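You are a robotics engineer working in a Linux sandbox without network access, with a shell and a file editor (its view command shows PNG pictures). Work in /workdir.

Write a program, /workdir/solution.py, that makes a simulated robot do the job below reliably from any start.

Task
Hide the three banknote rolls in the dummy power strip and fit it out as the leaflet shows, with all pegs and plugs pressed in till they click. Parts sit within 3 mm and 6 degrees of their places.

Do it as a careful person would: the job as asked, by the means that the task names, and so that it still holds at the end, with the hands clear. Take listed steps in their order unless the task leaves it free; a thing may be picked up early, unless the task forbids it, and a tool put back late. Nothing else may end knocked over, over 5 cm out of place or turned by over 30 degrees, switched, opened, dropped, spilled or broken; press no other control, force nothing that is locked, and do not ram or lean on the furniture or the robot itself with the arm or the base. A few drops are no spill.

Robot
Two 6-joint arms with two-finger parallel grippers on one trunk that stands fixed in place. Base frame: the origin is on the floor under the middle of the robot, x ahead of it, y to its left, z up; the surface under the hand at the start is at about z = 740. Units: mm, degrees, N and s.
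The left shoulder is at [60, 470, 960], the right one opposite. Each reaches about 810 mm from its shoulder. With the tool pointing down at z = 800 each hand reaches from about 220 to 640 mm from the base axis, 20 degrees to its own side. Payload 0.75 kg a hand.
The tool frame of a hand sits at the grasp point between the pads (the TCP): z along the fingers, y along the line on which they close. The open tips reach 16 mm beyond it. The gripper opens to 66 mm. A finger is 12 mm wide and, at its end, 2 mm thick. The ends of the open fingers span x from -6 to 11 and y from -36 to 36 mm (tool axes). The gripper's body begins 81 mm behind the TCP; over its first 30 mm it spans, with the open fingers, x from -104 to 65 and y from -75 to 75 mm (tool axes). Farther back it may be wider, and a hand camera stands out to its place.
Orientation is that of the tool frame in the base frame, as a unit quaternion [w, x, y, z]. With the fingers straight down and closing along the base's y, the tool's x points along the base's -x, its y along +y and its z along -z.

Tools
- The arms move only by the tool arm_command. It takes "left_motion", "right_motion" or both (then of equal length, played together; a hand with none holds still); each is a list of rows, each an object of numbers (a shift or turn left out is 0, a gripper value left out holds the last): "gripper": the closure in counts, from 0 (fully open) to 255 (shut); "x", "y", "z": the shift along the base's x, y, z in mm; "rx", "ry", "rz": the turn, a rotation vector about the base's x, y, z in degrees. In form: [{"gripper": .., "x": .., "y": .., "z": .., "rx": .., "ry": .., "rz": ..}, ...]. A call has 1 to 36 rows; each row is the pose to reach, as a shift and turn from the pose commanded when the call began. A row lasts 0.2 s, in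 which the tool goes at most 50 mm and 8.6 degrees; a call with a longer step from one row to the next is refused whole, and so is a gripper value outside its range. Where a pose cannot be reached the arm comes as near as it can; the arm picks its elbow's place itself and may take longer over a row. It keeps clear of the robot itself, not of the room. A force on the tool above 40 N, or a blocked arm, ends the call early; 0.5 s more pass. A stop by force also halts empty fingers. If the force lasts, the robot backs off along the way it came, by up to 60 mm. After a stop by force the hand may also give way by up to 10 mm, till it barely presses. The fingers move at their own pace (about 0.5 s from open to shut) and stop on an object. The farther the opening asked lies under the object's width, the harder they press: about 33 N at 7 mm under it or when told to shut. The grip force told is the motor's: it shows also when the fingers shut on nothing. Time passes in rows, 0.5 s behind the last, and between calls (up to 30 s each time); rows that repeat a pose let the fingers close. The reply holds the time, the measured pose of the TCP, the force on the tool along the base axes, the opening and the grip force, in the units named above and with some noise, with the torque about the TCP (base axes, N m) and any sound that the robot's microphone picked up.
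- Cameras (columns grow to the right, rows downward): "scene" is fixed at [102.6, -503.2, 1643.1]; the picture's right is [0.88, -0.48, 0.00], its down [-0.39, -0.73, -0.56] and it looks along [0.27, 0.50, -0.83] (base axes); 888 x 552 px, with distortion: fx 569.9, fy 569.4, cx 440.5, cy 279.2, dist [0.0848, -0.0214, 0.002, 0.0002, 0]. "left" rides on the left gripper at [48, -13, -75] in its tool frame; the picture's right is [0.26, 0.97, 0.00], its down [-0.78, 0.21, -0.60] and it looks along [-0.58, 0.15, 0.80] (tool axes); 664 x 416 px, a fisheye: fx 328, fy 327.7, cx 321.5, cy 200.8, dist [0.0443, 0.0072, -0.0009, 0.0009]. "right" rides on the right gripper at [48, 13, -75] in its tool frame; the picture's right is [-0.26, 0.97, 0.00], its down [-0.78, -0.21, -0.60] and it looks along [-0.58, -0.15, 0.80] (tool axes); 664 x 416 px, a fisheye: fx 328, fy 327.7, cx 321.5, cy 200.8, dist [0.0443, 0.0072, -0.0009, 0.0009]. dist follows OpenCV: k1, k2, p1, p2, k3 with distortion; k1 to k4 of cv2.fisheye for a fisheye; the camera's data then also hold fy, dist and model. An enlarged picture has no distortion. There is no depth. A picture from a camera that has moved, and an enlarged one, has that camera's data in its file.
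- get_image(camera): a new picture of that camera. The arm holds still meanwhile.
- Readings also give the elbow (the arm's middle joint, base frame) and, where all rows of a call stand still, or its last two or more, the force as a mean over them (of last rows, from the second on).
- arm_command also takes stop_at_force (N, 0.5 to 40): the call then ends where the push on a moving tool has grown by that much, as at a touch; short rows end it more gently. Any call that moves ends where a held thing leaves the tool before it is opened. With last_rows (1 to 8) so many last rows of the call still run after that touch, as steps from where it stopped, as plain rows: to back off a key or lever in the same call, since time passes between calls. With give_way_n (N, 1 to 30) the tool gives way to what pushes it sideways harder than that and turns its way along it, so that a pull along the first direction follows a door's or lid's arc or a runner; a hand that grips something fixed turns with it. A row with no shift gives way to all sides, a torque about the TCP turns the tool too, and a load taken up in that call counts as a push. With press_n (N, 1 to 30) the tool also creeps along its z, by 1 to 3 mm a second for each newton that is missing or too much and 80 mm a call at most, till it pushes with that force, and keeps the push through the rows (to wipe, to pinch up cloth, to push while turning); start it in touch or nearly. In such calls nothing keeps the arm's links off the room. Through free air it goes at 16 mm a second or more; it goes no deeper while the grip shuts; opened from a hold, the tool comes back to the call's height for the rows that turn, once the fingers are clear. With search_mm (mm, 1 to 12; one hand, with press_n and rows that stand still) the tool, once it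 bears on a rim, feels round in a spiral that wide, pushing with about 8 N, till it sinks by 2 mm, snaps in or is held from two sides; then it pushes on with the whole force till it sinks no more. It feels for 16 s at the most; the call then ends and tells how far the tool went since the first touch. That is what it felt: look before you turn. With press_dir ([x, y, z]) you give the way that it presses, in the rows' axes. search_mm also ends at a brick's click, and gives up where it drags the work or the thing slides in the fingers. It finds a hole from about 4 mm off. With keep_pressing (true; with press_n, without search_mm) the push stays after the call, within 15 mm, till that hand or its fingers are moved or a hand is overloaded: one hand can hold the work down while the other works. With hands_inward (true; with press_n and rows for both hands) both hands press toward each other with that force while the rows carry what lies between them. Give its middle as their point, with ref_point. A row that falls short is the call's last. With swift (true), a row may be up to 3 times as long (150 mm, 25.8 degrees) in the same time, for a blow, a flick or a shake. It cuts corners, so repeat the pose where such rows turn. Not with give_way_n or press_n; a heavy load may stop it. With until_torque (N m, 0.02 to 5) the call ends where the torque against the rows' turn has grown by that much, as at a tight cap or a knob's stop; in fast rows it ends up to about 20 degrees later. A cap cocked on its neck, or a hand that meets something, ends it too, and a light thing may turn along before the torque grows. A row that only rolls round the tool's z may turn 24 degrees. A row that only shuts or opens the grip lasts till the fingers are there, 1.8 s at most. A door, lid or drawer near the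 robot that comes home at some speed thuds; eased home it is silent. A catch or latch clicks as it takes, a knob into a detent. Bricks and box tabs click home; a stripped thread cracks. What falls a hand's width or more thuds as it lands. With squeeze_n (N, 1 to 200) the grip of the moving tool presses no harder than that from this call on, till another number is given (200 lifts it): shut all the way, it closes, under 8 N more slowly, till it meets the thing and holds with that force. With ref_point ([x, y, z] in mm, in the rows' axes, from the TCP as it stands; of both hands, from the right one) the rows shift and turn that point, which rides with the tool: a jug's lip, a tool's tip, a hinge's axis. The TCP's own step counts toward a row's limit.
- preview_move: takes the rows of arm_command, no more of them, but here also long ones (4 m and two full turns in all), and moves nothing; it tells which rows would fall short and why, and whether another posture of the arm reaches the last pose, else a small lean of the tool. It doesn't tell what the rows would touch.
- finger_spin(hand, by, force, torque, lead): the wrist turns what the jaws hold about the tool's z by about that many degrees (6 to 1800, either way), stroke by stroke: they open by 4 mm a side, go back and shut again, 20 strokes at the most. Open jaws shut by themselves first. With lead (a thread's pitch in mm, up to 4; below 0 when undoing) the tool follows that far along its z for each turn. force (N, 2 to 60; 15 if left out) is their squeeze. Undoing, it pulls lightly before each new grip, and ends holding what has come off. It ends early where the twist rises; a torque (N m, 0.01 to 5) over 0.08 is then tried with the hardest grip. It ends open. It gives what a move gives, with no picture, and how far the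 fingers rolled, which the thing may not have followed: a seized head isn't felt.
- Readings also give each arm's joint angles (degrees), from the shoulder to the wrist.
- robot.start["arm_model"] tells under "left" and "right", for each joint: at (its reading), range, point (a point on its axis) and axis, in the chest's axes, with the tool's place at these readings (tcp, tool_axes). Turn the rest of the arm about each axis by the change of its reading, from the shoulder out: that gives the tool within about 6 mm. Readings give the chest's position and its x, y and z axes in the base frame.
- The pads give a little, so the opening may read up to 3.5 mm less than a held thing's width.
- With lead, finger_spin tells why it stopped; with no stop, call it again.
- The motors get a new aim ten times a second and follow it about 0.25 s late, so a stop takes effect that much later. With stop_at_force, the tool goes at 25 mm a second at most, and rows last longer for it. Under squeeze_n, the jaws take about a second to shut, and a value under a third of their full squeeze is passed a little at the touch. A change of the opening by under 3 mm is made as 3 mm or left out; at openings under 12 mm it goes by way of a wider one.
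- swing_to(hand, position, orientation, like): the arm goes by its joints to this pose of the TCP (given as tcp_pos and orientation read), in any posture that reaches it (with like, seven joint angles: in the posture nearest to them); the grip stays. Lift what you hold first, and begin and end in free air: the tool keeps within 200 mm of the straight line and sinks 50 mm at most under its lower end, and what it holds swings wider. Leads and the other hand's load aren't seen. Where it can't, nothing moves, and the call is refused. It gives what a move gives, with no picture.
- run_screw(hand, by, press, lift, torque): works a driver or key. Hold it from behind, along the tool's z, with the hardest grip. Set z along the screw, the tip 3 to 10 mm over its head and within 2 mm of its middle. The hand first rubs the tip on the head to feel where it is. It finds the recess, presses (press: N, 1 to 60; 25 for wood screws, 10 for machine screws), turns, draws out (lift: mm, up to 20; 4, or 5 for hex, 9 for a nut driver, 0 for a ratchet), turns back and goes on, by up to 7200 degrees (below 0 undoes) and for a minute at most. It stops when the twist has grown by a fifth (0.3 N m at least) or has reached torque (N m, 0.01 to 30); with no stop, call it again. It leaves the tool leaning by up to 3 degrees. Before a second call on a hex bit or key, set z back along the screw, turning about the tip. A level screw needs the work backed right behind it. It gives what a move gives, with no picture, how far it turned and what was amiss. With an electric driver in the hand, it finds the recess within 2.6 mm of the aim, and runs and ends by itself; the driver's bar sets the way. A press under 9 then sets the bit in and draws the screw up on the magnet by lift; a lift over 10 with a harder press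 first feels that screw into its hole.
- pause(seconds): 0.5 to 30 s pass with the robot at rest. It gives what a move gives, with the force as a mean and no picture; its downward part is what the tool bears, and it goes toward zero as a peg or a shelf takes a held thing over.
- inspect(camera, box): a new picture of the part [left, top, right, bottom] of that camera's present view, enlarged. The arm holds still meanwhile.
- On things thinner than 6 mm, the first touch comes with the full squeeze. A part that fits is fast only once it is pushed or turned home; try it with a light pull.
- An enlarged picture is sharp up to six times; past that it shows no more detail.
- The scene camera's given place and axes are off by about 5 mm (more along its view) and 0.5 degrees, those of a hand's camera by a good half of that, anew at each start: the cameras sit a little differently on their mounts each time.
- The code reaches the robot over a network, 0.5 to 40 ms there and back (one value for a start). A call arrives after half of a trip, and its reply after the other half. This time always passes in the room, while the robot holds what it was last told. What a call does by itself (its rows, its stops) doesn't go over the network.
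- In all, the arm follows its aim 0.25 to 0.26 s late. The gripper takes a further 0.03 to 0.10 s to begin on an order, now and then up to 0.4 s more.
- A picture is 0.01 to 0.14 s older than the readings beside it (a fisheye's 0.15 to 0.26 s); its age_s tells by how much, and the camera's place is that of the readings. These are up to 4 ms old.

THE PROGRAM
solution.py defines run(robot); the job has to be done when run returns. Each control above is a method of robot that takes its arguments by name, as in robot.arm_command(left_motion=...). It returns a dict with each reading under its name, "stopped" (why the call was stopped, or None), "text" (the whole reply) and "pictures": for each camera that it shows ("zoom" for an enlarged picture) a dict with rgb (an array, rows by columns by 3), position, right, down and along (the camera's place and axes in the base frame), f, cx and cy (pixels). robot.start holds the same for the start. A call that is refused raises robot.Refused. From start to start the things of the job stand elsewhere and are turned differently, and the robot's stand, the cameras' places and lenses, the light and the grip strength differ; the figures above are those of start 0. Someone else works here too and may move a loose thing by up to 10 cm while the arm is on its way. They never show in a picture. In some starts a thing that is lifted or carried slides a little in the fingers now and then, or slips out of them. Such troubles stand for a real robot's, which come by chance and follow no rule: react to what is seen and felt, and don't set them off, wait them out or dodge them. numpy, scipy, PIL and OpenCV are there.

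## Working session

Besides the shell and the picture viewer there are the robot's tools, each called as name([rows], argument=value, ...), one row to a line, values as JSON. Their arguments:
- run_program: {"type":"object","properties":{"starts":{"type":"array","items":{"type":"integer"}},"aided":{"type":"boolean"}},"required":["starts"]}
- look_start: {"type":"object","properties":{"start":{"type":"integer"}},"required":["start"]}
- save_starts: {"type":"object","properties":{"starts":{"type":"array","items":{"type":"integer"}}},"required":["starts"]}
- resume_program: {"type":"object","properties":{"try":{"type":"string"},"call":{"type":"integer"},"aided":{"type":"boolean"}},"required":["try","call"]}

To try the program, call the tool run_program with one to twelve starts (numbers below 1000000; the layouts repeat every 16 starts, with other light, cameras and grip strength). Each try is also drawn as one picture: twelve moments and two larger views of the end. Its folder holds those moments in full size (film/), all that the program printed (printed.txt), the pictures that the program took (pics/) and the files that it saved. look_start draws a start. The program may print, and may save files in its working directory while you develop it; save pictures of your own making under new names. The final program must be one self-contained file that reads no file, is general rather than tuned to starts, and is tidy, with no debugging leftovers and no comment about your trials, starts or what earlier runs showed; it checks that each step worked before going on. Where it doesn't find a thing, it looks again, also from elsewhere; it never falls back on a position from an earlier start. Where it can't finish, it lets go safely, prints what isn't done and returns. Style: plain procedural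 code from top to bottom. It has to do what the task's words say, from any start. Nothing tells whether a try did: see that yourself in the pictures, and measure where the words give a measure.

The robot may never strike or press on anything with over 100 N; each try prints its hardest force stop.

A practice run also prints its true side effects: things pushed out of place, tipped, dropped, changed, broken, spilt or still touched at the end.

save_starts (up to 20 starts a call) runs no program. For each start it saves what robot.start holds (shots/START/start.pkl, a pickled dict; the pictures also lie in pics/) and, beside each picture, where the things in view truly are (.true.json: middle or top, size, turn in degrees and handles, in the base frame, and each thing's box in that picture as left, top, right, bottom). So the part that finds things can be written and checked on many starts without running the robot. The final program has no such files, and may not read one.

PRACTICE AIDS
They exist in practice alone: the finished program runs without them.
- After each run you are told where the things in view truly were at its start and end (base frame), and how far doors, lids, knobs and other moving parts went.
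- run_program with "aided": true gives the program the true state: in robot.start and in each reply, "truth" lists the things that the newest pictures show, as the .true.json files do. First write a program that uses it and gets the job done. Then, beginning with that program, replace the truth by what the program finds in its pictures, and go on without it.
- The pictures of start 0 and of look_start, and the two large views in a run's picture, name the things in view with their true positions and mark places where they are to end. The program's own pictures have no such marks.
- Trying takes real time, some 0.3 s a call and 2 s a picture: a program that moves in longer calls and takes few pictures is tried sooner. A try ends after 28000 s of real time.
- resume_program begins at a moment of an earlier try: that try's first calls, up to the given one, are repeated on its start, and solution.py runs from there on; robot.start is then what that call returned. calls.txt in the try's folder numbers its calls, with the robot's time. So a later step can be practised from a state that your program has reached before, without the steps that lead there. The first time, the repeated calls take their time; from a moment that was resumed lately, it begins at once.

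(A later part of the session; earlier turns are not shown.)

```bash
cd /workdir; cat src/i_plan.py src/j_handle.py src/k_job.py
```

```text
# ---------------------------------------------------------------- choosing grasps
# A grasp is the tool's pose in the part's frame. Where no one grasp serves both to take a part and to seat it,
# the part is put down on the way, turned or within the other hand's reach, and taken anew.

ROOMS = (0, 2, 4, 8)
ROOM_COSTS = np.array([1.6, 0.7, 0.25, 0, np.inf])
RELAY_COST = 1.5


def grasps_of(part):
    """The grasps (by kind and by the part's look-alike turns), their widths and their costs."""
    if 'grasps' not in part:
        found = []
        for (height, heading, width), angle in itertools.product(part['sites'], range(0, 360, 10)):
            grasp = shift(0, 0, height) @ turn(EZ, heading - 90) @ turn(EY, angle) @ DOWNWARD @ shift(-PINCH)
            points = apply(grasp, gripper_points(width + 3))
            points = points[length(points - part['middle']) < part['radius']]
            if not np.any(np.all(part['shape']['planes'] @ np.c_[points, np.ones(len(points))].T < 0, 1)):
                found.append((part['twins'] @ grasp, width, abs(height - part['middle'][2]) / 60))
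        part['grasps'] = [np.array(column) for column in zip(*found)]
    return part['grasps']


def room_maps(*but):
    heights = height_map(*but)
    return [widened(heights, room) for room in ROOMS]


def tool_costs(hand, tools, widths, maps, rough=False, drop=0.0):
    """For tool poses and the widths held: their costs, the room round the fingers and the height needed above them.

    With a drop, the tool may stay that much higher.
    """
    costs, grades, lifts = np.full(tools.shape[:-2], np.inf), np.full(tools.shape[:-2], -1), np.zeros(tools.shape[:-2])
    upright = (tools[..., 2, 2] < -0.4) & (np.abs(tools[..., 2, 1]) < 0.55)
    costs[upright] = strain(hand, tools[upright]) + 1.2 * (1 + tools[upright][:, 2, 2]) + 3 * tools[upright][:, 2, 1] ** 2
    for width in np.unique(widths):
        points, chosen = gripper_points(width + 4, rough), np.isfinite(costs) & (widths == width)
        for grade, heights in enumerate(maps):
            lift = np.zeros(costs.shape)
            lift[chosen] = np.maximum(0, 1.2 - headroom(heights, tools[chosen], points))
            chosen &= lift <= drop
            better = chosen & (ROOM_COSTS[grade] + 0.2 * lift < ROOM_COSTS[grades] + 0.2 * lifts)
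            grades[better], lifts[better] = grade, lift[better]
    return costs + ROOM_COSTS[grades] + 0.2 * lifts, np.take(ROOMS, grades), lifts


def seat_pose(part):
    return part['seat'] if part['under'] is None else PARTS[part['under']]['pose'] @ part['seat']


def seat_costs(part, hand, grasps, widths, maps):
    tools = shift(0, 0, 10 if part['name'].endswith('peg') else 0) @ seat_pose(part) @ grasps
    costs, rooms, lifts = tool_costs(hand, tools, widths, maps, drop=14 if part['name'].startswith('roll') else 0)
    sight = unit(tools[..., :3, :3] @ (ARM[hand]['camera'][:3, 3] - PINCH))
    return costs + 0.8 * (1 - sight[..., 2]), rooms, lifts


def relay_poses(part, heights):
    """Poses in which the part can be put down on the way."""
    if part['name'].startswith('roll'):
        return np.array([PARTS['deck']['pose'] @ shift(0, y, 16) @ turn(EZ, yaw) @ part['rests'][0]
                         for y in range(-135, 136, 54) for yaw in range(0, 360, 180)])
    points = grid(np.arange(-200, 60, 10), np.arange(-380, 381, 10), [0])
    free = cv2.distanceTransform((heights == 0).astype(np.uint8), cv2.DIST_L2, 5)[map_cells(points)] * CELL
    costs = length(points[:, :2] - ROBOT['stand'][:2, 3] - (380, 0)) - 3 * np.minimum(free, 55)
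    costs[free < part['radius'] + 4] = np.inf
    spots = []
    while len(spots) < 6 and np.isfinite(costs.min()):
        spots.append(points[np.argmin(costs)])
        costs[length(points - spots[-1]) < 75] = np.inf
    rests = [rest for rest in part['rests'] if min(abs(rest[2, 2]), 1 - abs(rest[2, 2])) < 0.15]
    return np.array([shift(spot) @ turn(EZ, yaw) @ rest for spot in spots for rest in rests for yaw in range(0, 360, 30)]).reshape(-1, 4, 4)


def relay_plan(part, maps, to_seat):
    """The relay poses, the cost of going on from each, and each hand's cost of going on with each kind of grasp."""
    grasps, widths, own = grasps_of(part)
    relays = relay_poses(part, maps[0]).astype(np.float32)
    there = {hand: np.concatenate([tool_costs(hand, some[:, None, None] @ grasps.astype(np.float32), widths[:, None], maps[2:3], True)[0].min(-1)
                                   for some in np.array_split(relays, 6)]) - ROOM_COSTS[0] for hand in HANDS}
    holding = to_seat
    for _ in range(3):
        onward = RELAY_COST + np.min([there[hand] + own + holding[hand] for hand in HANDS], (0, 2))
        holding = {hand: np.minimum(to_seat[hand], np.min(there[hand] + onward[:, None], 0, initial=np.inf)) for hand in HANDS}
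    return relays, onward, holding


def choose_grasp(part):
    """The hand, grasp, width and finger room with which to take the part, and the relays; None if there is no way."""
    (grasps, widths, own), maps = grasps_of(part), room_maps(part)
    to_seat = {hand: seat_costs(part, hand, grasps, widths[:, None], maps)[0].min(1) for hand in HANDS}
    to_take = {hand: tool_costs(hand, part['pose'] @ grasps, widths[:, None], maps) for hand in HANDS}
    relays, onward, holding = relay_plan(part, maps, to_seat)
    totals = np.array([to_take[hand][0] + (own + holding[hand])[:, None] for hand in HANDS])
    totals += part['setbacks'] * RANDOM.uniform(0, 0.4, totals.shape)
    k, kind, twin = np.unravel_index(np.argmin(totals), totals.shape)
    if totals.min() == np.inf:
        return None
    return {'hand': HANDS[k], 'grasp': grasps[kind, twin], 'width': widths[kind], 'room': to_take[HANDS[k]][1][kind, twin],
            'relays': relays, 'onward': onward, 'cost': totals.min()}


def choose_place(part, plan):
    """Where to put the held part: its pose, whether that is its seat, the finger room and the height to let go from."""
    hand, maps, width = plan['hand'], room_maps(), np.array(plan['width'])
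    grasps = part['twins'] @ inverse(ARM[hand]['grip'])
    seat = seat_costs(part, hand, grasps, width, maps)
    relay = tool_costs(hand, plan['relays'][:, None] @ grasps, width, maps, drop=2)
    costs, rooms, lifts = (np.vstack([a, b]) for a, b in zip(seat, relay))
    costs += np.r_[0, np.minimum(plan['onward'], 50)][:, None]
    k, twin = np.unravel_index(np.argmin(costs), costs.shape)
    if costs.min() == np.inf:
        return None
    pose = (seat_pose(part) if k == 0 else plan['relays'][k - 1]) @ part['twins'][twin]
    return {'pose': pose, 'seat': k == 0, 'twin': part['twins'][twin], 'room': rooms[k, twin], 'lift': lifts[k, twin], 'cost': costs.min()}


# ---------------------------------------------------------------- taking and putting down
# Long parts are carried by both hands. Each hand keeps its own estimate (grip) of the part's pose in it.

STIFFNESS = np.array([43, 265, 227, 78, 37, 10.4])
STEADY = spread(0.1, 0.05, 0.1, 0.1, 0.2, 0.1)
SLID = spread(3, 0.5, 4, 2, 9, 2)


def drawn_back(tool, gap):
    """The tool's pose lifted by the gap, square to the line on which the fingers close."""
    return shift(gap * unit(EZ - tool[2, 1] * tool[:3, 1])) @ tool


def opening_for(plan):
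    return min(66, plan['width'] + max(4, plan['room'] + 2))


def top_of(part, pose):
    return apply(pose, part['points'])[:, 2].max()


def still_there(part, view):
    _, seen, quality = rating(part, part['pose'], view, screens_for(part))
    say('   there', part['name'], seen, quality)
    return seen < 0.15 or quality > 0.4


def take(part, plan):
    """Go down round the part, shut the fingers on it and lift it. Returns whether it is held."""
    grasps = plan['grasps']
    hands, spots = list(grasps), dict.fromkeys(grasps, PINCH)
    clear = 9 + max(top_of(part, part['pose']) - apply(part['pose'] @ grasp, PINCH)[2] for grasp in grasps.values())

    def goals(gap):
        return {hand: drawn_back(part['pose'] @ grasp, gap) for hand, grasp in grasps.items()}

    approach(goals(clear + 25), opening_for(plan))
    for gap in (clear, 0):
        for hand in hands:
            view = look(hand, part)
            observe(part, view)
            snapshot('take', view, hand=hand, name=part['name'])
            if not still_there(part, view):
                lose(part)
                return False
        if gap:
            straight(goals(gap))
        else:
            settle(goals(clear), spots, 0.8)
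            straight(goals(3), pace=0.4)
        say('   miss', settle(goals(gap), spots, 0.6), [step_between(tool_pose(h), g) for h, g in goals(gap).items()])
    grips = {hand: inverse(tool_pose(hand)) @ part['pose'] for hand in hands}
    set_width(hands, 0, squeeze_n=12 if part['name'].startswith('roll') else 200)
    widths = np.array([ARM[hand]['width'] for hand in hands])
    say('   widths', widths, plan['width'])
    if np.any(np.abs(widths - plan['width'] + 1) > 4):
        set_width(hands, opening_for(plan))
        straight({hand: drawn_back(tool_pose(hand), clear + 25) for hand in hands})
        return False
    for hand in hands:
        ideal = inverse(grasps[hand])
        error = step_between(shift(-PINCH) @ ideal @ grasps[hand] @ shift(PINCH), shift(-PINCH) @ grips[hand] @ grasps[hand] @ shift(PINCH))
        ARM[hand].update({'load': part, 'grip': motion(PINCH, error * (1, 0, 1, 0.5, 1, 0.3)) @ ideal,
                          'grip doubt': spread(0.8, 0.4, 0.8, 2, 2.5, 2)})
    part['seated'] = False
    straight({hand: shift(0, 0, 25) @ tool_pose(hand) for hand in hands}, pace=0.5)
    return look_at_load(part)


def approach(goals, width=None):
    """Take the hands to their goals through free air."""
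    if len(goals) == 1:
        clear_for(*next(iter(goals.items())))
    return follow({hand: route(hand, goal) for hand, goal in goals.items()}, width)


def look_at_load(part, under=None):
    """Look with each hand that holds the part, for its pose in the hand and for the part under its seat."""
    for hand in holders(part):
        if ARM[hand]['width'] < 3:
            return False
        before = tool_pose(hand)
        view = look(hand, under)
        if under is not None:
            observe(under, view)
        result = observe_grip(view, STEADY)
        if result[0] < 0.7:
            result = max(result, observe_grip(view, SLID), key=lambda found: found[0] - 0.08 * (found is not result))
        say('   grip', hand, result[0], step_between(shift(-PINCH) @ ARM[hand]['grip'], shift(-PINCH) @ result[1]), 'innov', step_between(before, tool_pose(hand)))
        _, ARM[hand]['grip'], ARM[hand]['grip doubt'] = result
        place_view(hand, view)
        snapshot('load', view, hand=hand, name=part['name'])
    return True


def let_go(part, width, rise=35):
    """Open the hands that hold the part and draw them back."""
    hands = holders(part)
    part['pose'] = part['last'] = tool_pose(hands[0]) @ ARM[hands[0]]['grip']
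    part['doubt'] = spread(1.5, 3)
    relax(hands)
    set_width(hands, width)
    for hand in hands:
        ARM[hand]['load'] = None
    straight({hand: drawn_back(tool_pose(hand), rise) for hand in hands}, pace=0.4)


def relax(hands):
    """Take back what the aims lead by beyond the joints' friction, so that the hands stop pushing."""
    aims = {hand: ARM[hand]['aim'] - lead(hand) + 0.8 * idle_lead(hand) for hand in hands}
    command({hand: [forward(hand, aim) for aim in np.linspace(ARM[hand]['aim'], aims[hand], 4)[[1, 2, 3, 3]]] for hand in hands})


def push(spots, force):
    """Push straight down with a spot of each tool, with a force that grows to this. Returns whether it clicked."""
    aims = {}
    for hand, spot in spots.items():
        q = ARM[hand]['joints']
        slopes = jacobian(hand, q, apply(forward(hand, q), spot))
        way = np.linalg.solve(slopes.T @ slopes + 0.01 * np.eye(6), slopes.T @ np.r_[-EZ, 0, 0, 0])
        torques = -np.degrees(slopes[2]) * force / 1000
        aim = q + sag(hand, q) + np.degrees(torques / STIFFNESS) + np.tanh(way / 0.01) * play(hand)
        aims[hand] = [forward(hand, p) for p in np.linspace(ARM[hand]['aim'], aim, 7)[[1, 2, 3, 4, 5, 6, 6, 6]]]
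    reply = command(aims)
    say('   push', force, reply['stopped'], [(reply[h + '_ft_force'], apply(tool_pose(h), s)) for h, s in spots.items()], reply.get('sound'))
    return 'click' in reply['text']


def put(part, plan, place):
    """Lower the held part to its place and let go. Returns whether it clicked."""
    hands = holders(part)
    under = PARTS.get(part['under']) if place['seat'] else None
    depth = entry_depth(part) if place['seat'] else 0

    def target():
        return seat_pose(part) @ place['twin'] if place['seat'] else place['pose']

    def goals(gap):
        return {hand: shift(0, 0, gap) @ target() @ inverse(ARM[hand]['grip']) for hand in hands}

    def spots():
        return {hand: apply(ARM[hand]['grip'], lead_point(part, hand)) for hand in hands}

    def errors():
        return np.array([apply(tool_pose(hand), spot) - apply(goals(0)[hand], spot) for hand, spot in spots().items()])

    if len(hands) == 1:
        moved = approach(goals(depth + 30))
    else:
        moved = straight({hand: shift(0, 0, max(0, goal[2, 3] - tool_pose(hand)[2, 3])) @ tool_pose(hand) for hand, goal in goals(depth + 20).items()}) and straight(goals(depth + 20), pace=0.6)
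    for gap in (12, 4):
        if not look_at_load(part, under):
            return False
        say('   at', errors(), [step_between(tool_pose(h), g)[3:] for h, g in goals(0).items()])
        if gap == 12:
            straight(goals(depth + gap), pace=0.5)
        say('   settle', settle(goals(depth + gap), spots(), 0.5, 3), errors())
    clicked = False
    floor = place['lift']
    fine = place['seat'] and not part['name'].startswith('roll')
    for attempt in range(10 if fine else 1):
        if attempt % 3 == 0 and not look_at_load(part, under):
            return False
        aside = shift(RANDOM.normal(size=2) * 0.15 * min(attempt, 4), 0)
        say('   settle', settle({h: aside @ g for h, g in goals(depth + 1.2).items()}, spots(), 0.25 if fine else 0.7, 6), errors(), aside[:2, 3])
        for gap in (depth - 0.5, depth - 2.5, depth - 4.5, depth - 4.5) if depth else ():
            nudge({h: aside @ g for h, g in goals(max(gap, floor)).items()}, spots(), False)
            say('   enter', gap, errors())
            if errors()[:, 2].max() < depth - 2.5:
                break
        if errors()[:, 2].max() < depth - 2.5:
            break
        if fine and attempt == 0:
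            look_at_load(part, under)
    for gap in np.r_[np.arange(depth - 9, floor, -6), floor - 1, floor - 1]:
        nudge(goals(gap), spots(), False)
        say('   down', gap, errors())
    if depth > 10 and not part['name'].startswith(('roll', 'frame', 'left', 'right')):
        for force in (8, 16, 24, 32):
            clicked = push(spots(), force)
            say('   pushed', errors())
            if clicked:
                break
    look_at_load(part, under)
    say('   final', errors())
    let_go(part, opening_for(dict(plan, room=place['room'])))
    return clicked


def press_home(part):
    """Press on the part's top with shut fingertips. Returns whether it clicked."""
    top, maps = part['points'][:, 2].max() * EZ, room_maps(part)
    tilts, yaws = grid(range(-55, 56, 5), range(0, 360, 15)).T
    tips = np.c_[PINCH[0] - np.clip(tilts, -5, 5), 0 * tilts, 16 + 0 * tilts]
    tools = np.array([turn(EZ, yaw) @ turn(EY, tilt) @ DOWNWARD @ shift(-tip) for tilt, yaw, tip in zip(tilts, yaws, tips)])
    costs = np.array([tool_costs(hand, shift(apply(seat_pose(part), top)) @ tools, np.array(0.0), maps)[0] for hand in HANDS])
    k, best = np.unravel_index(np.argmin(costs + np.abs(tilts) / 40), costs.shape)
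    hand, spots = HANDS[k], {HANDS[k]: tips[best]}
    say('   thumb', hand, tilts[best], yaws[best], costs[k, best], apply(tools[best], [(-0.8, 0, 16), (9.4, 0, 16)])[:, 2])

    def goals(gap):
        return {hand: shift(apply(part['pose'], top) + gap * EZ) @ tools[best]}

    approach(goals(30), 40)
    view = look(hand, part)
    observe(part, view)
    snapshot('press', view, hand=hand, name=part['name'])
    say('   stands', step_between(seat_pose(part), part['pose']))
    straight(goals(10), width=0, pace=0.5)
    for gap in (5, 2):
        settle(goals(gap), spots, 0.7, 3)
    nudge(goals(-1), spots, False)
    say('   touch', misses(goals(0), spots))
    for force in (8, 16, 24, 32):
        clicked = push(spots, force)
        say('   pushed', misses(goals(0), spots))
        if clicked:
            break
    part['pose'] = seat_pose(part)
    part['doubt'] = spread(1, 2)
    relax([hand])
    straight({hand: shift(0, 0, 35) @ tool_pose(hand)}, pace=0.5)
    set_width([hand], 50)
    return clicked, hand


def entry_depth(part):
    name = part['name']
    return 12 if name.startswith('roll') else 4.3 if name == 'deck' else 17.1 if name == 'frame' else 34.6 if name.endswith('peg') else 6.4 if part['under'] == 'deck' else 11 if name == 'stick' else 19


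def lead_point(part, hand):
    if not part['sites']:
        return apply(inverse(ARM[hand]['grip']), PINCH) * EY
    return np.zeros(3) if part['name'].startswith('roll') else part['points'][:, 2].min() * EZ


def choose_ends(part):
    """The grasps with which both hands carry a long part, near its ends."""
    maps, grasps = room_maps(part), {}
    for hand in HANDS:
        height = part['points'][:, 2].max() - 3.5
        tries = np.array([shift(0, SIDE[hand] * y, height) @ turn(EX, -SIDE[hand] * lean) @ turn(EZ, yaw) @ DOWNWARD @ shift(-PINCH)
                          for y in (108, 135) for lean in range(0, 51, 5) for yaw in (90, -90)])
        seat = seat_costs(part, hand, tries, np.array(58.0), maps)[0]
        costs = seat + tool_costs(hand, part['pose'] @ tries, np.array(58.0), maps)[0]
        costs += 0.02 * np.maximum(0, 190 - SIDE[hand] * apply(inverse(DOWNWARD), np.zeros(3))[1] - SIDE[hand] * (tries @ np.array([0, 0, -120, 1.0]))[:, 1])
        say('   ends', hand, costs.min(), np.argmin(costs))
        if costs.min() == np.inf:
            return None
        grasps[hand] = tries[np.argmin(costs)]
    return {'grasps': grasps, 'width': 58, 'room': 8}


def check_seat(part, hands):
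    for hand in hands:
        view = look(hand, part)
        observe(part, view)
        snapshot('seat', view, hand=hand, name=part['name'])
        still_there(part, view)
    miss = min((step_between(seat_pose(part) @ twin, part['pose']) for twin in part['twins']), key=lambda step: length(step[3:]))
    say('   seat miss', miss)
    return length(miss[:3]) < 2.5 and (length(miss[3:]) < 4 or len(part['twins']) > 2)


def fit_in(part):
    for attempt in range(3):
        say(part['name'], attempt, ROBOT['clock'])
        if not locate(part):
            say('   not found')
            continue
        plan = choose_grasp(part) if part['sites'] else choose_ends(part)
        if plan is None:
            say('   no plan')
            return False
        if part['sites']:
            plan['grasps'] = {plan['hand']: plan['grasp']}
        say('   plan', plan.get('cost'), plan['room'], [(h, (part['pose'] @ g)[:3, 2]) for h, g in plan['grasps'].items()], part['pose'][:3, 3])
        if not take(part, plan):
            part['setbacks'] += 1
            if holders(part):
                let_go(part, 66)
            continue
        place = choose_place(part, plan) if part['sites'] else {'seat': True, 'twin': frame(), 'room': 8, 'lift': 0}
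        if place is None:
            say('   no place')
            return False
        if part['name'].endswith('peg') and place['seat']:
            place['lift'] = 10
        say('   place', place['seat'], place['room'], place['lift'], place.get('cost'))
        clicked = put(part, plan, place)
        if holders(part):
            let_go(part, 66)
        if place['seat']:
            if part['name'].startswith('roll'):
                part['pose'] = seat_pose(part)
            hands = list(plan['grasps'])
            if not clicked and part['under'] not in (None, 'deck'):
                check_seat(part, hands)
                clicked, hand = press_home(part)
                hands = [hand]
            part['seated'] = check_seat(part, hands)
            if part['seated']:
                twin = min(part['twins'], key=lambda twin: distance(part['pose'] @ twin, seat_pose(part))[1])
                part['pose'] = part['pose'] @ twin
            return part['seated']
    return False


def begin(robot):
    ROBOT['api'] = robot
    PARTS.update(new_parts())
    learn_arms(robot.start)
    say('board', find_board(robot.start['pictures']['scene']), ROBOT['stand'][:3, 3])
    for hand in HANDS:
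        first = new_view(robot.start['pictures'][hand])
        follow({hand: [HOME]})
        say('calib', calibrate_camera(hand, [first, hand_view(hand)]))
    say('board', find_board(robot.get_image(camera='scene')['pictures']['scene']), ROBOT['stand'][:3, 3])
    for hand in HANDS:
        view = look_at(np.array([-30, SIDE[hand] * 110, 15.0]), 150, hands=[hand])
        snapshot('first', view, hand=hand)
```

```bash
cd /workdir; grep -v 'stops so far' runs/016_start1/log.txt | cut -c1-260 | awk '/=== .*night light/{f=1} f' | head -220
```

```text
=== #659 night light clock 1047.1 cpu 12.94
night light 0 1047.1
   plan 3.59 8 [('right', ([ 0.05,  0.35, -0.94]))] [  58.25 -211.58   19.53]
   there night light 0.67 0.97
   miss 0.14 [([-0.18,  0.06, -0.35,  0.01, -0.72,  0.03])]
   there night light 0.67 0.96
   miss 0.4 [([-0.19, -0.2 , -0.86, -0.08, -0.21, -0.34])]
   widths [38.1] 40
night light 1 1079.2
   no plan
=== #706 repeller clock 1170.4 cpu 34.45
repeller 0 1170.4
   plan 1.31 8 [('right', ([-0.11, -0.61, -0.78]))] [ -37.49 -394.84   17.8 ]
   there repeller 0.41 0.94
   miss 0.23 [([ 0.09,  0.09, -0.11,  0.32, -0.22,  0.6 ])]
   there repeller 0.69 0.84
   miss 0.57 [([-0.62, -0.35, -0.71,  0.49, -0.85, -0.02])]
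   widths [38.9] 40
   grip right 0.97 [-0.63  0.24 -0.69 -1.26 -1.16  0.36] innov [-0.07 -0.67  0.31  0.07 -0.09  0.08]
   place True 8 0.0 0.8
   grip right 1.0 [-0.04  0.01 -0.12 -0.13 -0.03 -0.09] innov [ 0.27  1.26  0.28  0.13 -0.06 -0.24]
   at [[ 0.4   0.07 46.83]] [([0.69, 0.03, 1.19])]
   settle 0.72 [[ 0.18 -0.67 31.55]]
   grip right 1.0 [-0.02  0.   -0.05  0.01 -0.21 -0.09] innov [ 0.09  0.43  0.28 -0.13  0.02 -0.08]
   at [[ 0.03 -0.29 31.83]] [([ 0.45, -0.19,  0.39])]
   settle 0.71 [[ 0.05  0.59 24.08]]
   grip right 1.0 [-0.07 -0.02 -0.02  0.05 -0.11 -0.02] innov [-0.18  0.62  0.17 -0.21 -0.08 -0.02]
   settle 0.38 [[ 0.28 -0.25 20.22]] [-0.  0.]
   enter 18.5 [[-0.19 -0.26 19.44]]
   enter 16.5 [[-0.22 -0.02 16.41]]
   down 10.0 [[-0.13  0.15 10.76]]
   down 4.0 [[0.06 1.51 9.01]]
   down -1.0 [[-0.18  1.78  5.43]]
   down -1.0 [[-0.24  1.73  5.12]]
   push 8 None [([-3.5, -2.0, 9.7], ([   1.56, -106.49,   43.48]))] None
   pushed [[-0.26  1.58  2.53]]
   push 16 None [([-0.2, -0.7, 18.8], ([   1.66, -106.5 ,   41.11]))] None
   pushed [[-0.17  1.58  0.16]]
   push 24 None [([7.3, 2.0, 25.2], ([   1.84, -106.35,   36.8 ]))] None
   pushed [[ 0.02  1.72 -4.15]]
   push 32 None [([12.2, 4.3, 35.4], ([   2.42, -105.37,   35.18]))] None
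   pushed [[ 0.6   2.7  -5.76]]
   grip right 0.97 [ 0.87 -0.19 -0.91  0.65 -0.43 -0.27] innov [-0.27 -0.1   0.88 -0.07 -0.16 -0.12]
   final [[ 0.17  1.84 -3.68]]
   there repeller 0.79 0.88
   seat miss [ 0.12  1.58 -3.09 -0.38 -0.21 -0.8 ]
   thumb right -20.0 45.0 0.11 [ 3.45 -0.03]
   stands [ 0.46  1.42 -2.88 -1.4  -0.69 -0.72]
   touch [[-0.92 -0.25 -1.49]]
   push 8 None [([4.0, 3.0, 11.9], ([   0.13, -108.41,   82.8 ]))] None
   pushed [[-1.88 -1.4  -4.29]]
   push 16 None [([9.4, 8.7, 22.6], ([  -0.73, -109.18,   82.66]))] None
   pushed [[-2.74 -2.17 -4.42]]
   push 24 stopped in row 5 (right hand): the force on the tool passed its limit at 40 N (the readings are from after the stop); the commanded pose is now the measured one [([-5.6, -5.2, -0.3], ([  -2.62, -108.52,   83.07]))] None
   pushed [[-4.63 -1.51 -4.02]]
   push 32 stopped in row 7 (right hand): the force on the tool passed its limit at 40 N (the readings are from after the stop); the commanded pose is now the measured one [([-2.8, -1.9, 0.0], ([  -6.4 , -110.02,   83.57]))] None
   pushed [[-8.41 -3.01 -3.52]]
   there repeller 0.65 0.83
   seat miss [-0.83 -0.42 -1.11  0.5  -0.45 -0.41]
=== #773 charger clock 1280.0 cpu 37.08
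charger 0 1280.0
   plan 3.37 8 [('right', ([ 0.33, -0.04, -0.94]))] [ 146.96 -332.28    5.01]
   there charger 0.78 0.96
   miss 0.53 [([-0.01,  0.05,  1.25,  0.59, -1.1 ,  0.04])]
   there charger 0.83 0.79
   miss 0.07 [([-0.31, -0.06,  0.16,  0.46, -1.37, -0.16])]
   widths [35.1] 36
   grip right 0.92 [-0.4  -0.03  0.75 -0.1   0.96  0.27] innov [-0.39 -0.14  0.02 -0.02  0.04  0.01]
   place False 8 0.0 3.03
   grip right 0.94 [-0.01  0.09 -0.32  0.03 -0.19 -0.05] innov [-0.15 -0.17 -0.92  0.01  0.14  0.1 ]
   at [[-0.81 -0.28 23.15]] [([ 0.23, -0.08, -0.16])]
   settle 0.77 [[-0.06  0.76 12.01]]
   grip right 0.9 [ 0.01  0.06 -0.19 -0.02 -0.1  -0.02] innov [ 0.05  0.02 -0.21  0.04 -0.01 -0.03]
   at [[-0.09  0.84 12.01]] [([0.68, 0.09, 0.16])]
   settle 0.51 [[-0.47 -0.06  3.47]]
   grip right 0.88 [ 0.01  0.04 -0.12 -0.01 -0.04 -0.03] innov [ 0.12  0.06 -0.17  0.07 -0.06 -0.03]
   settle 0.61 [[0.01 0.31 2.7 ]] [-0. -0.]
   down -1.0 [[-0.51 -0.42 -0.5 ]]
   down -1.0 [[ 0.93 -0.87 -0.52]]
   grip right 0.86 [ 0.    0.02 -0.05  0.    0.01 -0.02] innov [ 0.13  0.05 -0.06 -0.   -0.02 -0.01]
   final [[ 1.05 -0.8  -0.53]]
charger 1 1336.3
   plan 1.31 8 [('left', ([ 0.76,  0.  , -0.65]))] [-120.45  -50.46   12.46]
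   there charger 0.49 0.93
   miss 0.36 [([-0.39,  0.53,  0.71, -2.39, -1.02,  0.35])]
   there charger 0.65 0.65
   miss 0.54 [([-0.05, -0.47, -0.21, -0.29, -0.57, -0.08])]
   widths [35.1] 36
   grip left 0.53 [ 0.65  0.06  0.4  -0.05  1.54 -0.08] innov [ 0.15  0.35  0.36  0.01 -0.17 -0.04]
   place True 8 0.0 0.51
   grip left 0.38 [ 0.02 -0.02  0.04  0.   -0.1   0.06] innov [ 0.19  0.62 -0.01  0.09  0.22 -0.17]
   at [[-0.38 -2.95 50.37]] [([-0.25, -1.71, -0.22])]
   settle 0.42 [[ 0.29  0.31 30.96]]
   grip left 0.38 [ 0.02 -0.04  0.    0.06  0.    0.08] innov [ 0.21  0.22 -0.14  0.03  0.07 -0.01]
   at [[ 0.57  0.59 30.83]] [([-0.93, -0.95,  0.43])]
   settle 0.49 [[ 0.43 -0.19 22.61]]
   grip left 0.61 [-0.06 -0.09 -4.23  0.54 11.81 -0.16] innov [ 0.16  0.26 -0.    0.08  0.14  0.  ]
   settle 0.17 [[ 0.17  0.04 20.22]] [-0.  0.]
   enter 18.5 [[-0.15  0.42 19.73]]
   enter 16.5 [[-0.06  0.6  19.75]]
   enter 14.5 [[ 0.71 -0.69 16.04]]
   down 10.0 [[ 2.13 -2.18 15.78]]
   down 4.0 [[2.1  1.22 6.03]]
   down -1.0 [[1.96 0.87 1.79]]
   down -1.0 [[1.95 0.55 1.79]]
   push 8 None [([3.9, -8.1, 13.3], ([ 2.58, 52.73, 40.67]))] None
   pushed [[ 1.25  0.13 -0.08]]
   push 16 None [([6.0, -9.2, 13.6], ([-3.01, 57.13, 27.2 ]))] None
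   pushed [[ -4.34   4.54 -13.55]]
   push 24 None [([10.9, -13.8, 24.7], ([-2.78, 56.57, 26.64]))] None
   pushed [[ -4.1    3.97 -14.11]]
   push 32 None [([13.2, -17.0, 31.2], ([-2.67, 56.39, 25.87]))] None
   pushed [[ -3.99   3.79 -14.88]]
   grip left 0.6 [ 1.33 -0.08  0.63 -0.01  2.54  0.04] innov [0.35 0.4  0.95 0.24 0.21 0.2 ]
   final [[ -1.59   4.5  -13.34]]
   there charger 0.49 0.24
   seat miss [ -5.33   5.76 -14.74  -3.15 -13.14   0.4 ]
   thumb left -10.0 315.0 0.06 [ 1.75 -0.02]
   stands [  -4.81    5.78  -13.95   27.77   -4.92 -177.03]
   touch [[ 0.05 -0.4  -0.97]]
   push 8 None [([-1.9, -0.3, 11.8], ([-17.25,  60.56,  83.31]))] None
   pushed [[-1.69 -0.06 -2.84]]
   push 16 None [([1.7, -1.9, 4.1], ([-30.24,  69.21,  56.32]))] None
   pushed [[-14.67   8.59 -29.83]]
   push 24 None [([11.1, -9.1, 28.4], ([-33.71,  69.85,  53.58]))] None
   pushed [[-18.14   9.23 -32.57]]
   push 32 stopped in row 4 (left hand): the force on the tool passed its limit at 40 N (the readings are from after the stop); the commanded pose is now the measured one [([-6.2, 5.1, -0.1], ([-34.19,  69.55,  55.06]))] None
   pushed [[-18.63   8.93 -31.09]]
   there charger 0.79 -0.2
   seat miss [ 0.43  2.78  0.07 -0.82  2.05 -0.35]
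=== #874 adaptor clock 1448.0 cpu 42.2
adaptor 0 1448.0
   plan 5.66 2 [('right', ([-0.1 , -0.14, -0.99]))] [ -13.35 -243.29   15.8 ]
   there adaptor 0.82 0.93
   miss 0.38 [([ 0.03,  0.17, -0.58,  0.38, -0.15, -1.02])]
   there adaptor 0.81 0.95
   miss 0.33 [([-0.09, -0.36, -0.09,  0.37, -0.61,  0.45])]
   widths [41.3] 42
   grip right 0.97 [-0.51  0.24  0.07  0.64  0.1  -0.46] innov [-0.44 -0.5  -0.07  0.02  0.03  0.03]
   place False 8 0.0 4.74
   grip right 0.86 [-0.09 -0.03  0.15 -0.22 -0.2  -0.24] innov [-1.07  0.11  0.32  0.2  -0.05  0.02]
   at [[ 3.01  0.87 34.36]] [([ 0.66,  0.58, -0.63])]
   settle 0.64 [[-0.35  0.43 11.1 ]]
   grip right 0.89 [-0.06 -0.05  0.13 -0.06 -0.08 -0.04] innov [-0.37 -0.04 -0.05 -0.04  0.05 -0.01]
   at [[-0.73  0.33 10.93]] [([ 0.88, -0.39,  0.47])]
   settle 0.47 [[-0.16 -0.33  4.83]]
   grip right 0.9 [-0.03 -0.06  0.06 -0.05 -0.11 -0.02] innov [ 0.08  0.05 -0.06 -0.    0.01  0.06]
   settle 0.34 [[ 0.16 -0.3   1.29]] [ 0. -0.]
   down -1.0 [[-0.26 -0.24 -0.08]]
   down -1.0 [[-0.26 -0.21 -0.1 ]]
   grip right 0.93 [-0.01 -0.02  0.04 -0.05 -0.06 -0.01] innov [-0.18 -0.02  0.01 -0.02  0.01 -0.  ]
   final [[-0.44 -0.25 -0.11]]
adaptor 1 1507.6
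   plan 3.14 8 [('left', ([ 0.56, -0.33, -0.76]))] [-151.66 -130.3    15.61]
   there adaptor 0.68 0.99
   miss 0.51 [([-0.12,  0.17,  1.4 , -0.3 , -0.25, -0.45])]
   there adaptor 0.71 1.04
   miss 0.49 [([-0.23, -0.36,  0.49, -0.25, -0.39, -0.19])]
   widths [41.3] 42
   grip left 0.98 [-0.43 -0.2  -0.26  0.56 -0.15  0.34] innov [ 0.12 -0.16  0.29 -0.06 -0.03 -0.08]
   place False 8 0.0 5.05
   grip left 0.7 [ 0.22 -0.02  0.03 -0.04 -0.11  0.  ] innov [ 0.7   0.52  0.97  0.48 -0.24 -0.18]
   at [[ 0.16 -3.15 35.5 ]] [([-0.54,  0.88,  0.34])]
   settle 0.46 [[ 0.2   0.41 12.12]]
   grip left 0.71 [ 0.04  0.05  0.06 -0.04  0.02 -0.02] innov [-0.07  0.56  0.11  0.   -0.14  0.05]
   at [[ 0.1   1.09 12.28]] [([-0.51,  0.25,  0.25])]
   settle 0.4 [[-0.15  0.37  3.98]]
   grip left 0.72 [0.04 0.02 0.05 0.02 0.02 0.03] innov [-0.09  0.26  0.    0.12 -0.04  0.04]
   settle 0.76 [[ 0.5  -0.4   2.38]] [ 0. -0.]
   down -1.0 [[ 0.47 -0.43  2.31]]
   down -1.0 [[ 0.49 -0.55  2.31]]
   grip left 0.74 [-0.01 -0.01  0.06  0.02  0.04  0.05] innov [-0.02  0.18  0.15  0.02 -0.06  0.04]
   final [[ 0.51 -0.32  2.47]]
adaptor 2 1573.2
   plan 3.07 8 [('left', ([ 0.67,  0.38, -0.64]))] [-100.47   90.02   15.82]
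   there adaptor 0.58 1.0
   miss 0.15 [([-0.16, -0.01,  0.13, -0.41, -0.25,  0.05])]
   there adaptor 0.65 1.01
   miss 0.53 [([-0.21,  0.47, -0.64, -0.22,  0.01, -0.02])]
   widths [41.3] 42
   grip left 1.0 [-0.01  0.28 -0.41  0.1   0.28 -0.29] innov [ 0.13  0.21  0.23  0.03 -0.05 -0.01]
   place True 0 0.0 2.11
   grip left 1.0 [ 0.11  0.14  0.03 -0.23  0.15 -0.05] innov [-0.   -0.63 -0.23 -0.02  0.12 -0.05]
   at [[ 0.13 -2.68 46.78]] [([ 0.23, -1.23, -0.87])]
   settle 0.37 [[-0.16  0.05 30.06]]
   grip left 1.0 [ 0.05 -0.01 -0.02  0.05  0.06  0.01] innov [ 0.27 -0.49 -0.04  0.1   0.22 -0.01]
   at [[-0.03 -0.38 30.03]] [([-1.35, -1.11, -0.08])]
   settle 0.51 [[-0.36 -0.16 22.07]]
   grip left 1.0 [ 0.    0.04  0.01 -0.06  0.02 -0.02] innov [ 0.37 -0.17  0.1   0.07  0.12 -0.  ]
   settle 0.21 [[ 0.04 -0.2  20.3 ]] [0. 0.]
   enter 18.5 [[-0.33  0.63 18.62]]
   enter 16.5 [[ 0.18  0.93 17.27]]
   enter 14.5 [[-0.06  0.73 14.73]]
   down 10.0 [[ 0.5  -0.15 12.6 ]]
   down 4.0 [[ 1.65 -1.03  7.  ]]
   down -1.0 [[ 1.84 -1.04  6.89]]
   down -1.0 [[ 1.9 -0.9  5.9]]
   push 8 None [([4.9, -6.4, 9.6], ([ 2.46, -1.84, 44.94]))] None
   pushed [[ 1.51 -0.67  3.76]]
   push 16 None [([10.7, -12.1, 17.6], ([ 1.66, -0.95, 42.51]))] None
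   pushed [[0.71 0.21 1.33]]
   push 24 None [([14.4, -19.3, 24.6], ([ 0.06,  0.73, 39.63]))] None
   pushed [[-0.89  1.89 -1.55]]
   push 32 stopped in row 3 (left hand): the force on the tool passed its limit at 40 N (the readings are from after the stop); the commanded pose is now the measured one [([-1.7, 2.0, 1.1], ([ 0.21,  1.08, 40.36]))] None
   pushed [[-0.74  2.24 -0.83]]
   grip left 1.0 [ 0.03 -0.05 -0.05  0.05  0.01  0.03] innov [ 0.69 -0.25 -0.4   0.01  0.4  -0.03]
   final [[-0.5   2.07 -1.27]]
   there adaptor 0.5 0.87
   seat miss [-2.66  1.02 -0.49  2.86  5.36 -0.13]
   thumb left -20.0 315.0 0.1 [ 3.45 -0.03]
   stands [ -2.15   0.94  -0.16   5.29   7.   179.75]
   touch [[ 0.64 -0.25  1.07]]
   push 8 None [([9.2, -8.0, 13.6], ([  1.  ,   2.08, 107.6 ]))] None
   pushed [[-1.16  0.39 -0.23]]
   push 16 None [([14.8, -12.8, 21.0], ([ -0.7 ,   2.87, 107.54]))] None
   pushed [[-2.86  1.18 -0.29]]
   push 24 stopped in row 6 (left hand): the force on the tool passed its limit at 40 N (the readings are from after the stop); the commanded pose is now the measured one [([-10.3, 8.2, -1.0], ([ -4.82,   4.52, 108.6 ]))] None
   pushed [[-6.98  2.84  0.77]]
   push 32 stopped in row 7 (left hand): the force on the tool passed its limit at 40 N (the readings are from after the stop); the commanded pose is now the measured one [([-12.9, 11.2, -2.6], ([-11.36,   7.47, 108.79]))] None
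   pushed [[-13.52   5.79   0.96]]
```

```bash
cd /workdir; cat dev/lib.py dev/sh.py dev/bundle.py dev/plan.py dev/det.py; ls runs; ls shots | head -30
```

```text
import pickle,sys,glob,json,time,os
sys.path.insert(0,'/workdir/dev')
for _f in sorted(glob.glob('/workdir/src/[a-y]_*.py')):
    exec(compile(open(_f).read(),_f,'exec'))
np.set_printoptions(suppress=True,precision=2,linewidth=200)
def load(run):
    return pickle.load(open(f'/workdir/runs/{run}/log.pkl','rb'))
def draw(view,bodies,others=[],scale=1,box=None,gamma=1):
    im=(255*(view['rgb'][...,::-1]/255)**gamma).astype(np.uint8); o=np.zeros(2)
    if box is not None:
        box=[max(0,int(b)) for b in box]; im=im[box[1]:box[3],box[0]:box[2]]; o=np.array(box[:2])
    im=cv2.resize(im,None,fx=scale,fy=scale,interpolation=cv2.INTER_CUBIC)
    if bodies:
      e=visible_edges(view,bodies,others)
      for u,ol in zip((project(view,e[:,:3])-o+.5)*scale-.5,e[:,7]):
        cv2.circle(im,(int(u[0]*16),int(u[1]*16)),14,(255,0,255) if ol else (0,255,255),-1,cv2.LINE_AA,4)
    return im
def crop(view,bodies,point,mm,size=360,others=[],gamma=1):
    u=project(view,np.array(point,float)); r=max(8,int(mm*pixels_per_mm(view,np.array(point,float)))); H,W=view['rgb'].shape[:2]
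    u=np.clip(u,0,[W-1,H-1])
    return draw(view,bodies,others,size/(2*r),[u[0]-r,u[1]-r,u[0]+r,u[1]+r],gamma)
def shot(s):
    S=pickle.load(open(f'/workdir/shots/{s}/start.pkl','rb')); T=json.load(open(glob.glob(f'/workdir/shots/{s}/pics/*scene.true.json')[0]))['things']
    return S,T
from mont import mont
def trace(run):
    out=[]
    with open(glob.glob(f'/workdir/runs/{run}/trace.pkl')[0],'rb') as f:
        while True:
            try: out.append(pickle.load(f))
            except EOFError: return out
def unpack(r):
    for h in HANDS: ARM[h]=dict(r['arms'][h],load=None)
    ROBOT.update(r['robot']); ROBOT.pop('heights',None)
    v=dict(r['view']); v['rgb']=cv2.imdecode(v.pop('png'),1).astype(np.float32); v['screens']=robot_bodies(r.get('hand') or 'scene')
    return v
def full(r):
    """Restore the whole state of a snapshot and return its view."""
    if not PARTS: PARTS.update(new_parts())
    for n,p in r['parts'].items(): PARTS[n].update(p)
    for h in HANDS: ARM[h]=dict(r['arms'][h],load=PARTS.get(r['arms'][h]['load']))
    ROBOT.update(r['robot']); ROBOT.pop('heights',None)
    if r['view'] is None: return None
    v=dict(r['view']); v['rgb']=cv2.imdecode(v.pop('png'),1).astype(np.float32); v['screens']=robot_bodies(v['camera'])
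    return v
def overlay(r,scale=1,box=None,gamma=.75):
    v=full(r); im=draw(v,screens_for(),[],scale,box,gamma)
    cv2.putText(im,'#%d %s %s %s'%(r['call'],r['tag'],r.get('name',''),v['camera']),(4,14),0,.5,(0,255,0),1); return im
from lib import *
# sh.py run name [tags] [indices] [scale]
R=[r for r in trace(sys.argv[1]) if r['view'] is not None and sys.argv[2] in r.get('name',r['tag'])]
print([(i,r['call'],r['tag'],r['view']['camera'][0]) for i,r in enumerate(R)])
idx=eval(sys.argv[3]); sc=float(sys.argv[4]) if len(sys.argv)>4 else 1; box=eval(sys.argv[5]) if len(sys.argv)>5 else None
ims=[overlay(R[i],sc,box) for i in idx]
mont(ims,'v.png',max(1,1340//ims[0].shape[1]),1)
from lib import *
from scipy.spatial import cKDTree
SRC=open('/workdir/src/b_parts.py').read()
def builder(params,expr):
    """params: list of (context, literal): the literal inside each occurrence of context is varied."""
    s=SRC[:SRC.index('BOARD = (board_shape')]
    for k,(ctx,lit) in enumerate(params):
        ctxs=[ctx] if isinstance(ctx,str) else ctx
        for c in ctxs:
            assert c in s,c
            s=s.replace(c,c.replace(lit,'P[%d]'%k))
    def build(P):
        g=dict(globals(),P=P); exec(s,g); return eval(expr,g)
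    return build,np.array([float(l) for _,l in params])
def bundle(params,expr,items,iters=4,prior=1.0):
    """items: (view, pose, screens)"""
    build,p=builder(params,expr); p0=p.copy(); items=[list(x) for x in items]; n=len(p)
    for it in range(iters):
        S=build(p); Ss=[build(p+.003*e) for e in np.eye(n)]; H=np.eye(n)/prior**2; g=(p0-p)/prior**2; back=[]; res=[]
        for x in items:
            v,pose,screens=x; eye=v['pose'][:3,3]; e=visible_edges(v,[(S,pose)],screens)
            if len(e)<15: back.append(None); continue
            px,ac=edge_pixels(v,e); off,w=find_edges(v,px,ac,(5,3.5,2.5,2)[min(it,3)]); piv=e[:,:3].mean(0)
            A=np.einsum('ni,nij->nj',ac,pixel_slopes(v,e[:,:3],piv)); B=[]
            for s in Ss:
                c=contour(s,pose,eye)[:,:3]; d,j=cKDTree(c).query(e[:,:3]); B.append(np.where(d<.012,np.sum((project(v,c[j])-px)*ac,1)/.003,0))
            B=np.array(B).T; w=w/(1+(off/(1.5 if it<2 else .7))**2)**2; res+=list(off[w>.3])
            Haa=A.T@(A*w[:,None])+np.eye(6)*.3; Hab=A.T@(B*w[:,None]); ga=A.T@(off*w); Hi=np.linalg.inv(Haa)
            H+=B.T@(B*w[:,None])-Hab.T@Hi@Hab; g+=B.T@(off*w)-Hab.T@Hi@ga; back.append((Hi,Hab,ga,piv))
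        dp=np.linalg.solve(H,g); p=p+dp
        for x,b in zip(items,back):
            if b: x[1]=motion(b[3],b[0]@(b[2]-b[1]@dp))@x[1]
    print(expr,len(items),'views, rms %.2f'%np.std(res))
    for (c,l),x,s in zip(params,p,np.sqrt(np.diag(np.linalg.inv(H)))): print('   %-45s %s -> %.2f (+-%.2f)'%(str(c)[:45],l,x,s))
    return build(p),items
def views(runs,test):
    for run in runs:
        for r in trace(run):
            if r['view'] is not None and test(r): yield r,full(r)
from det import *
STEPS=[['roll 1','roll 2','roll 3'],['deck'],['switch','red socket','yellow socket','green socket','blue socket'],['frame'],['left peg','right peg'],['night light','repeller','charger','adaptor'],['stick']]
def load_layout(run):
    R=trace(run); unpack(R[-1]); PARTS.clear(); PARTS.update(new_parts()); used=set()
    for n,p in PARTS.items():
        xs=[i for i,x in enumerate(Lb) if x['run']==run and x['name']==NAME.get(n) and i not in used]
        if xs: used.add(xs[0]); p['pose']=Lb[xs[0]]['pose']
        elif n in NAME: print('missing',n)
        else: p['pose']=p['homes'][0]
def desc(T): return '%.0f%s'%(np.degrees(np.arccos(-T[2,2])),'^' if T[2,0]>.1 else '_' if T[2,0]<-.1 else '')
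if __name__=='__main__':
  for run in [r for r in RUNS if len(sys.argv)<2 or r.split('start')[1] in sys.argv[1].split(',')]:
    load_layout(run); o=[]; t=time.time()
    for n in sum(STEPS,[]):
        p=PARTS[n]
        if p['pose'] is None: continue
        if p['sites']:
            s=''
            for k in range(4):
                pl=choose_grasp(p)
                if pl is None:
                    G,W,own=grasps_of(p); maps=room_maps(p)
                    s+=' NOPLAN seat%s take%s'%([int(np.isfinite(seat_costs(p,h,G,W[:,None],maps)[0]).sum()) for h in HANDS],[int(np.isfinite(tool_costs(h,p['pose']@G,W[:,None],maps)[0]).sum()) for h in HANDS]); break
                if k==0: s='%.1f'%pl['cost']
                h=pl['hand']; s+=' %s%s/%d'%(h[0].upper(),desc(p['pose']@pl['grasp']),pl['room']); ARM[h].update(load=p,grip=inverse(pl['grasp'])); pc=choose_place(p,pl); ARM[h]['load']=None
                if pc is None: s+=' NOPLACE'; break
                p['pose']=pc['pose']; s+='>%s/%d'%(desc(p['pose']@pl['grasp']),pc['room'])+('+%.0f'%pc['lift'] if pc['lift']>.5 else '')
                if pc['seat']: break
            o.append(n.replace(' socket','').replace(' ','')[:6]+' '+s)
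        p['pose']=seat_pose(p); p['seated']=True
    print(run[9:],(-ROBOT['stand'][:2,3]).round(-1),'%.0fs'%(time.time()-t),' | '.join(o),flush=True)
from label import *
NAME={'switch':'switch insert','left peg':'locking peg','right peg':'locking peg','charger':'phone charger','adaptor':'mains adaptor','repeller':'mosquito repeller','stick':'stick','night light':'night light',**{c+' socket':c+' socket insert' for c in('red','yellow','green','blue')}}
Lb=pickle.load(open('labels.pkl','rb'))
def perr(part,P,Q):
    return min(((length(apply(P,part['middle'])-apply(Q@S,part['middle'])),distance(P,Q@S)[1]) for S in part['twins']),key=lambda a:a[1])
ORDER=['deck','frame','roll 1','roll 2','roll 3','stick','yellow socket','green socket','blue socket','repeller','night light','switch','red socket','adaptor','left peg','right peg','charger']
if __name__=='__main__':
  ims=[]
  for run in [r for r in RUNS if len(sys.argv)<2 or r.split('start')[1] in sys.argv[1].split(',')]:
    R=trace(run); V=[dict(unpack(R[i]),camera='scene') for i in (1,2,3)]; PARTS.clear(); PARTS.update(new_parts()); BOARD_TINT.clear(); t=time.time(); o=[]
    for v in V: colour_gains(v)
    for n in ORDER:
        p=PARTS[n]; r=search(p,V)
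        if is_found(r,.3): p['pose']=r['pose']
        es=[perr(p,r['pose'],x['pose']) for x in Lb if x['run']==run and x['name']==NAME.get(n)] if r else []
        e=min(es) if es else (0,0)
        if r is None: o.append(n+':NONE')
        elif r['quality']<.65 or e[0]>5 or e[1]>12: o.append('%s q%.2f s%.1f e%.0f/%.0f'%(n,r['quality'],r['seen'],*e))
    print(run[4:],'%.0fs'%(time.time()-t),'; '.join(o),flush=True)
    ims+=[draw(v,[body(p) for p in placed_parts()],[BOARD]) for v in V[:2]]
  mont(ims[:6],'v.png',2,.85)
002_start10
003_start15
004_start14
004_start2
004_start7
004_start9
005_start0
005_start14
005_start9
006_start4
007_start4
008_start4
009_start4
010_start0
010_start9
011_start1
011_start10
011_start11
011_start13
011_start14
011_start15
011_start2
011_start3
011_start4
011_start5
011_start6
011_start7
012_start0
012_start1
013_start1
013_start3
014_start1
014_start3
015_start0
015_start1
016_start1
0
1
10
11
12
13
14
15
2
3
4
5
6
7
8
9
```

```bash
cd /workdir/dev; export OMP_NUM_THREADS=1 OPENBLAS_NUM_THREADS=1; python sh.py 016_start1 charger "[6,7,8,9,11,12]" 1; grep -n "heard" ../runs/016_start1/log.txt | cut -c1-200; ls ../runs/016_start1; tail -5 ../runs/016_start1/calls.txt
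```

```text
[(0, 777, 'take', 'r'), (1, 781, 'take', 'r'), (2, 790, 'load', 'r'), (3, 793, 'load', 'r'), (4, 798, 'load', 'r'), (5, 802, 'load', 'r'), (6, 806, 'load', 'r'), (7, 815, 'take', 'l'), (8, 821, 'take', 'l'), (9, 828, 'load', 'l'), (10, 831, 'load', 'l'), (11, 835, 'load', 'l'), (12, 839, 'load', 'l'), (13, 855, 'load', 'l'), (14, 859, 'seat', 'l'), (15, 861, 'press', 'l'), (16, 873, 'seat', 'l')]
59:      #650 arm_command None ['heard: snap']
181:      #749 arm_command None ['heard: snap', 'stops so far: 1, the hardest at 40 N']
545:      #996 arm_command None ['heard: snap', 'stops so far: 4, the hardest at 40 N']
calls.txt
film
film.png
log.txt
pics
printed.txt
solution.py
states
trace.pkl
1084 1859.3 s arm_command
1085 1859.3 s get_image
1086 1862.5 s arm_command
1087 1862.5 s get_image
1088 1864.3 s pause
```

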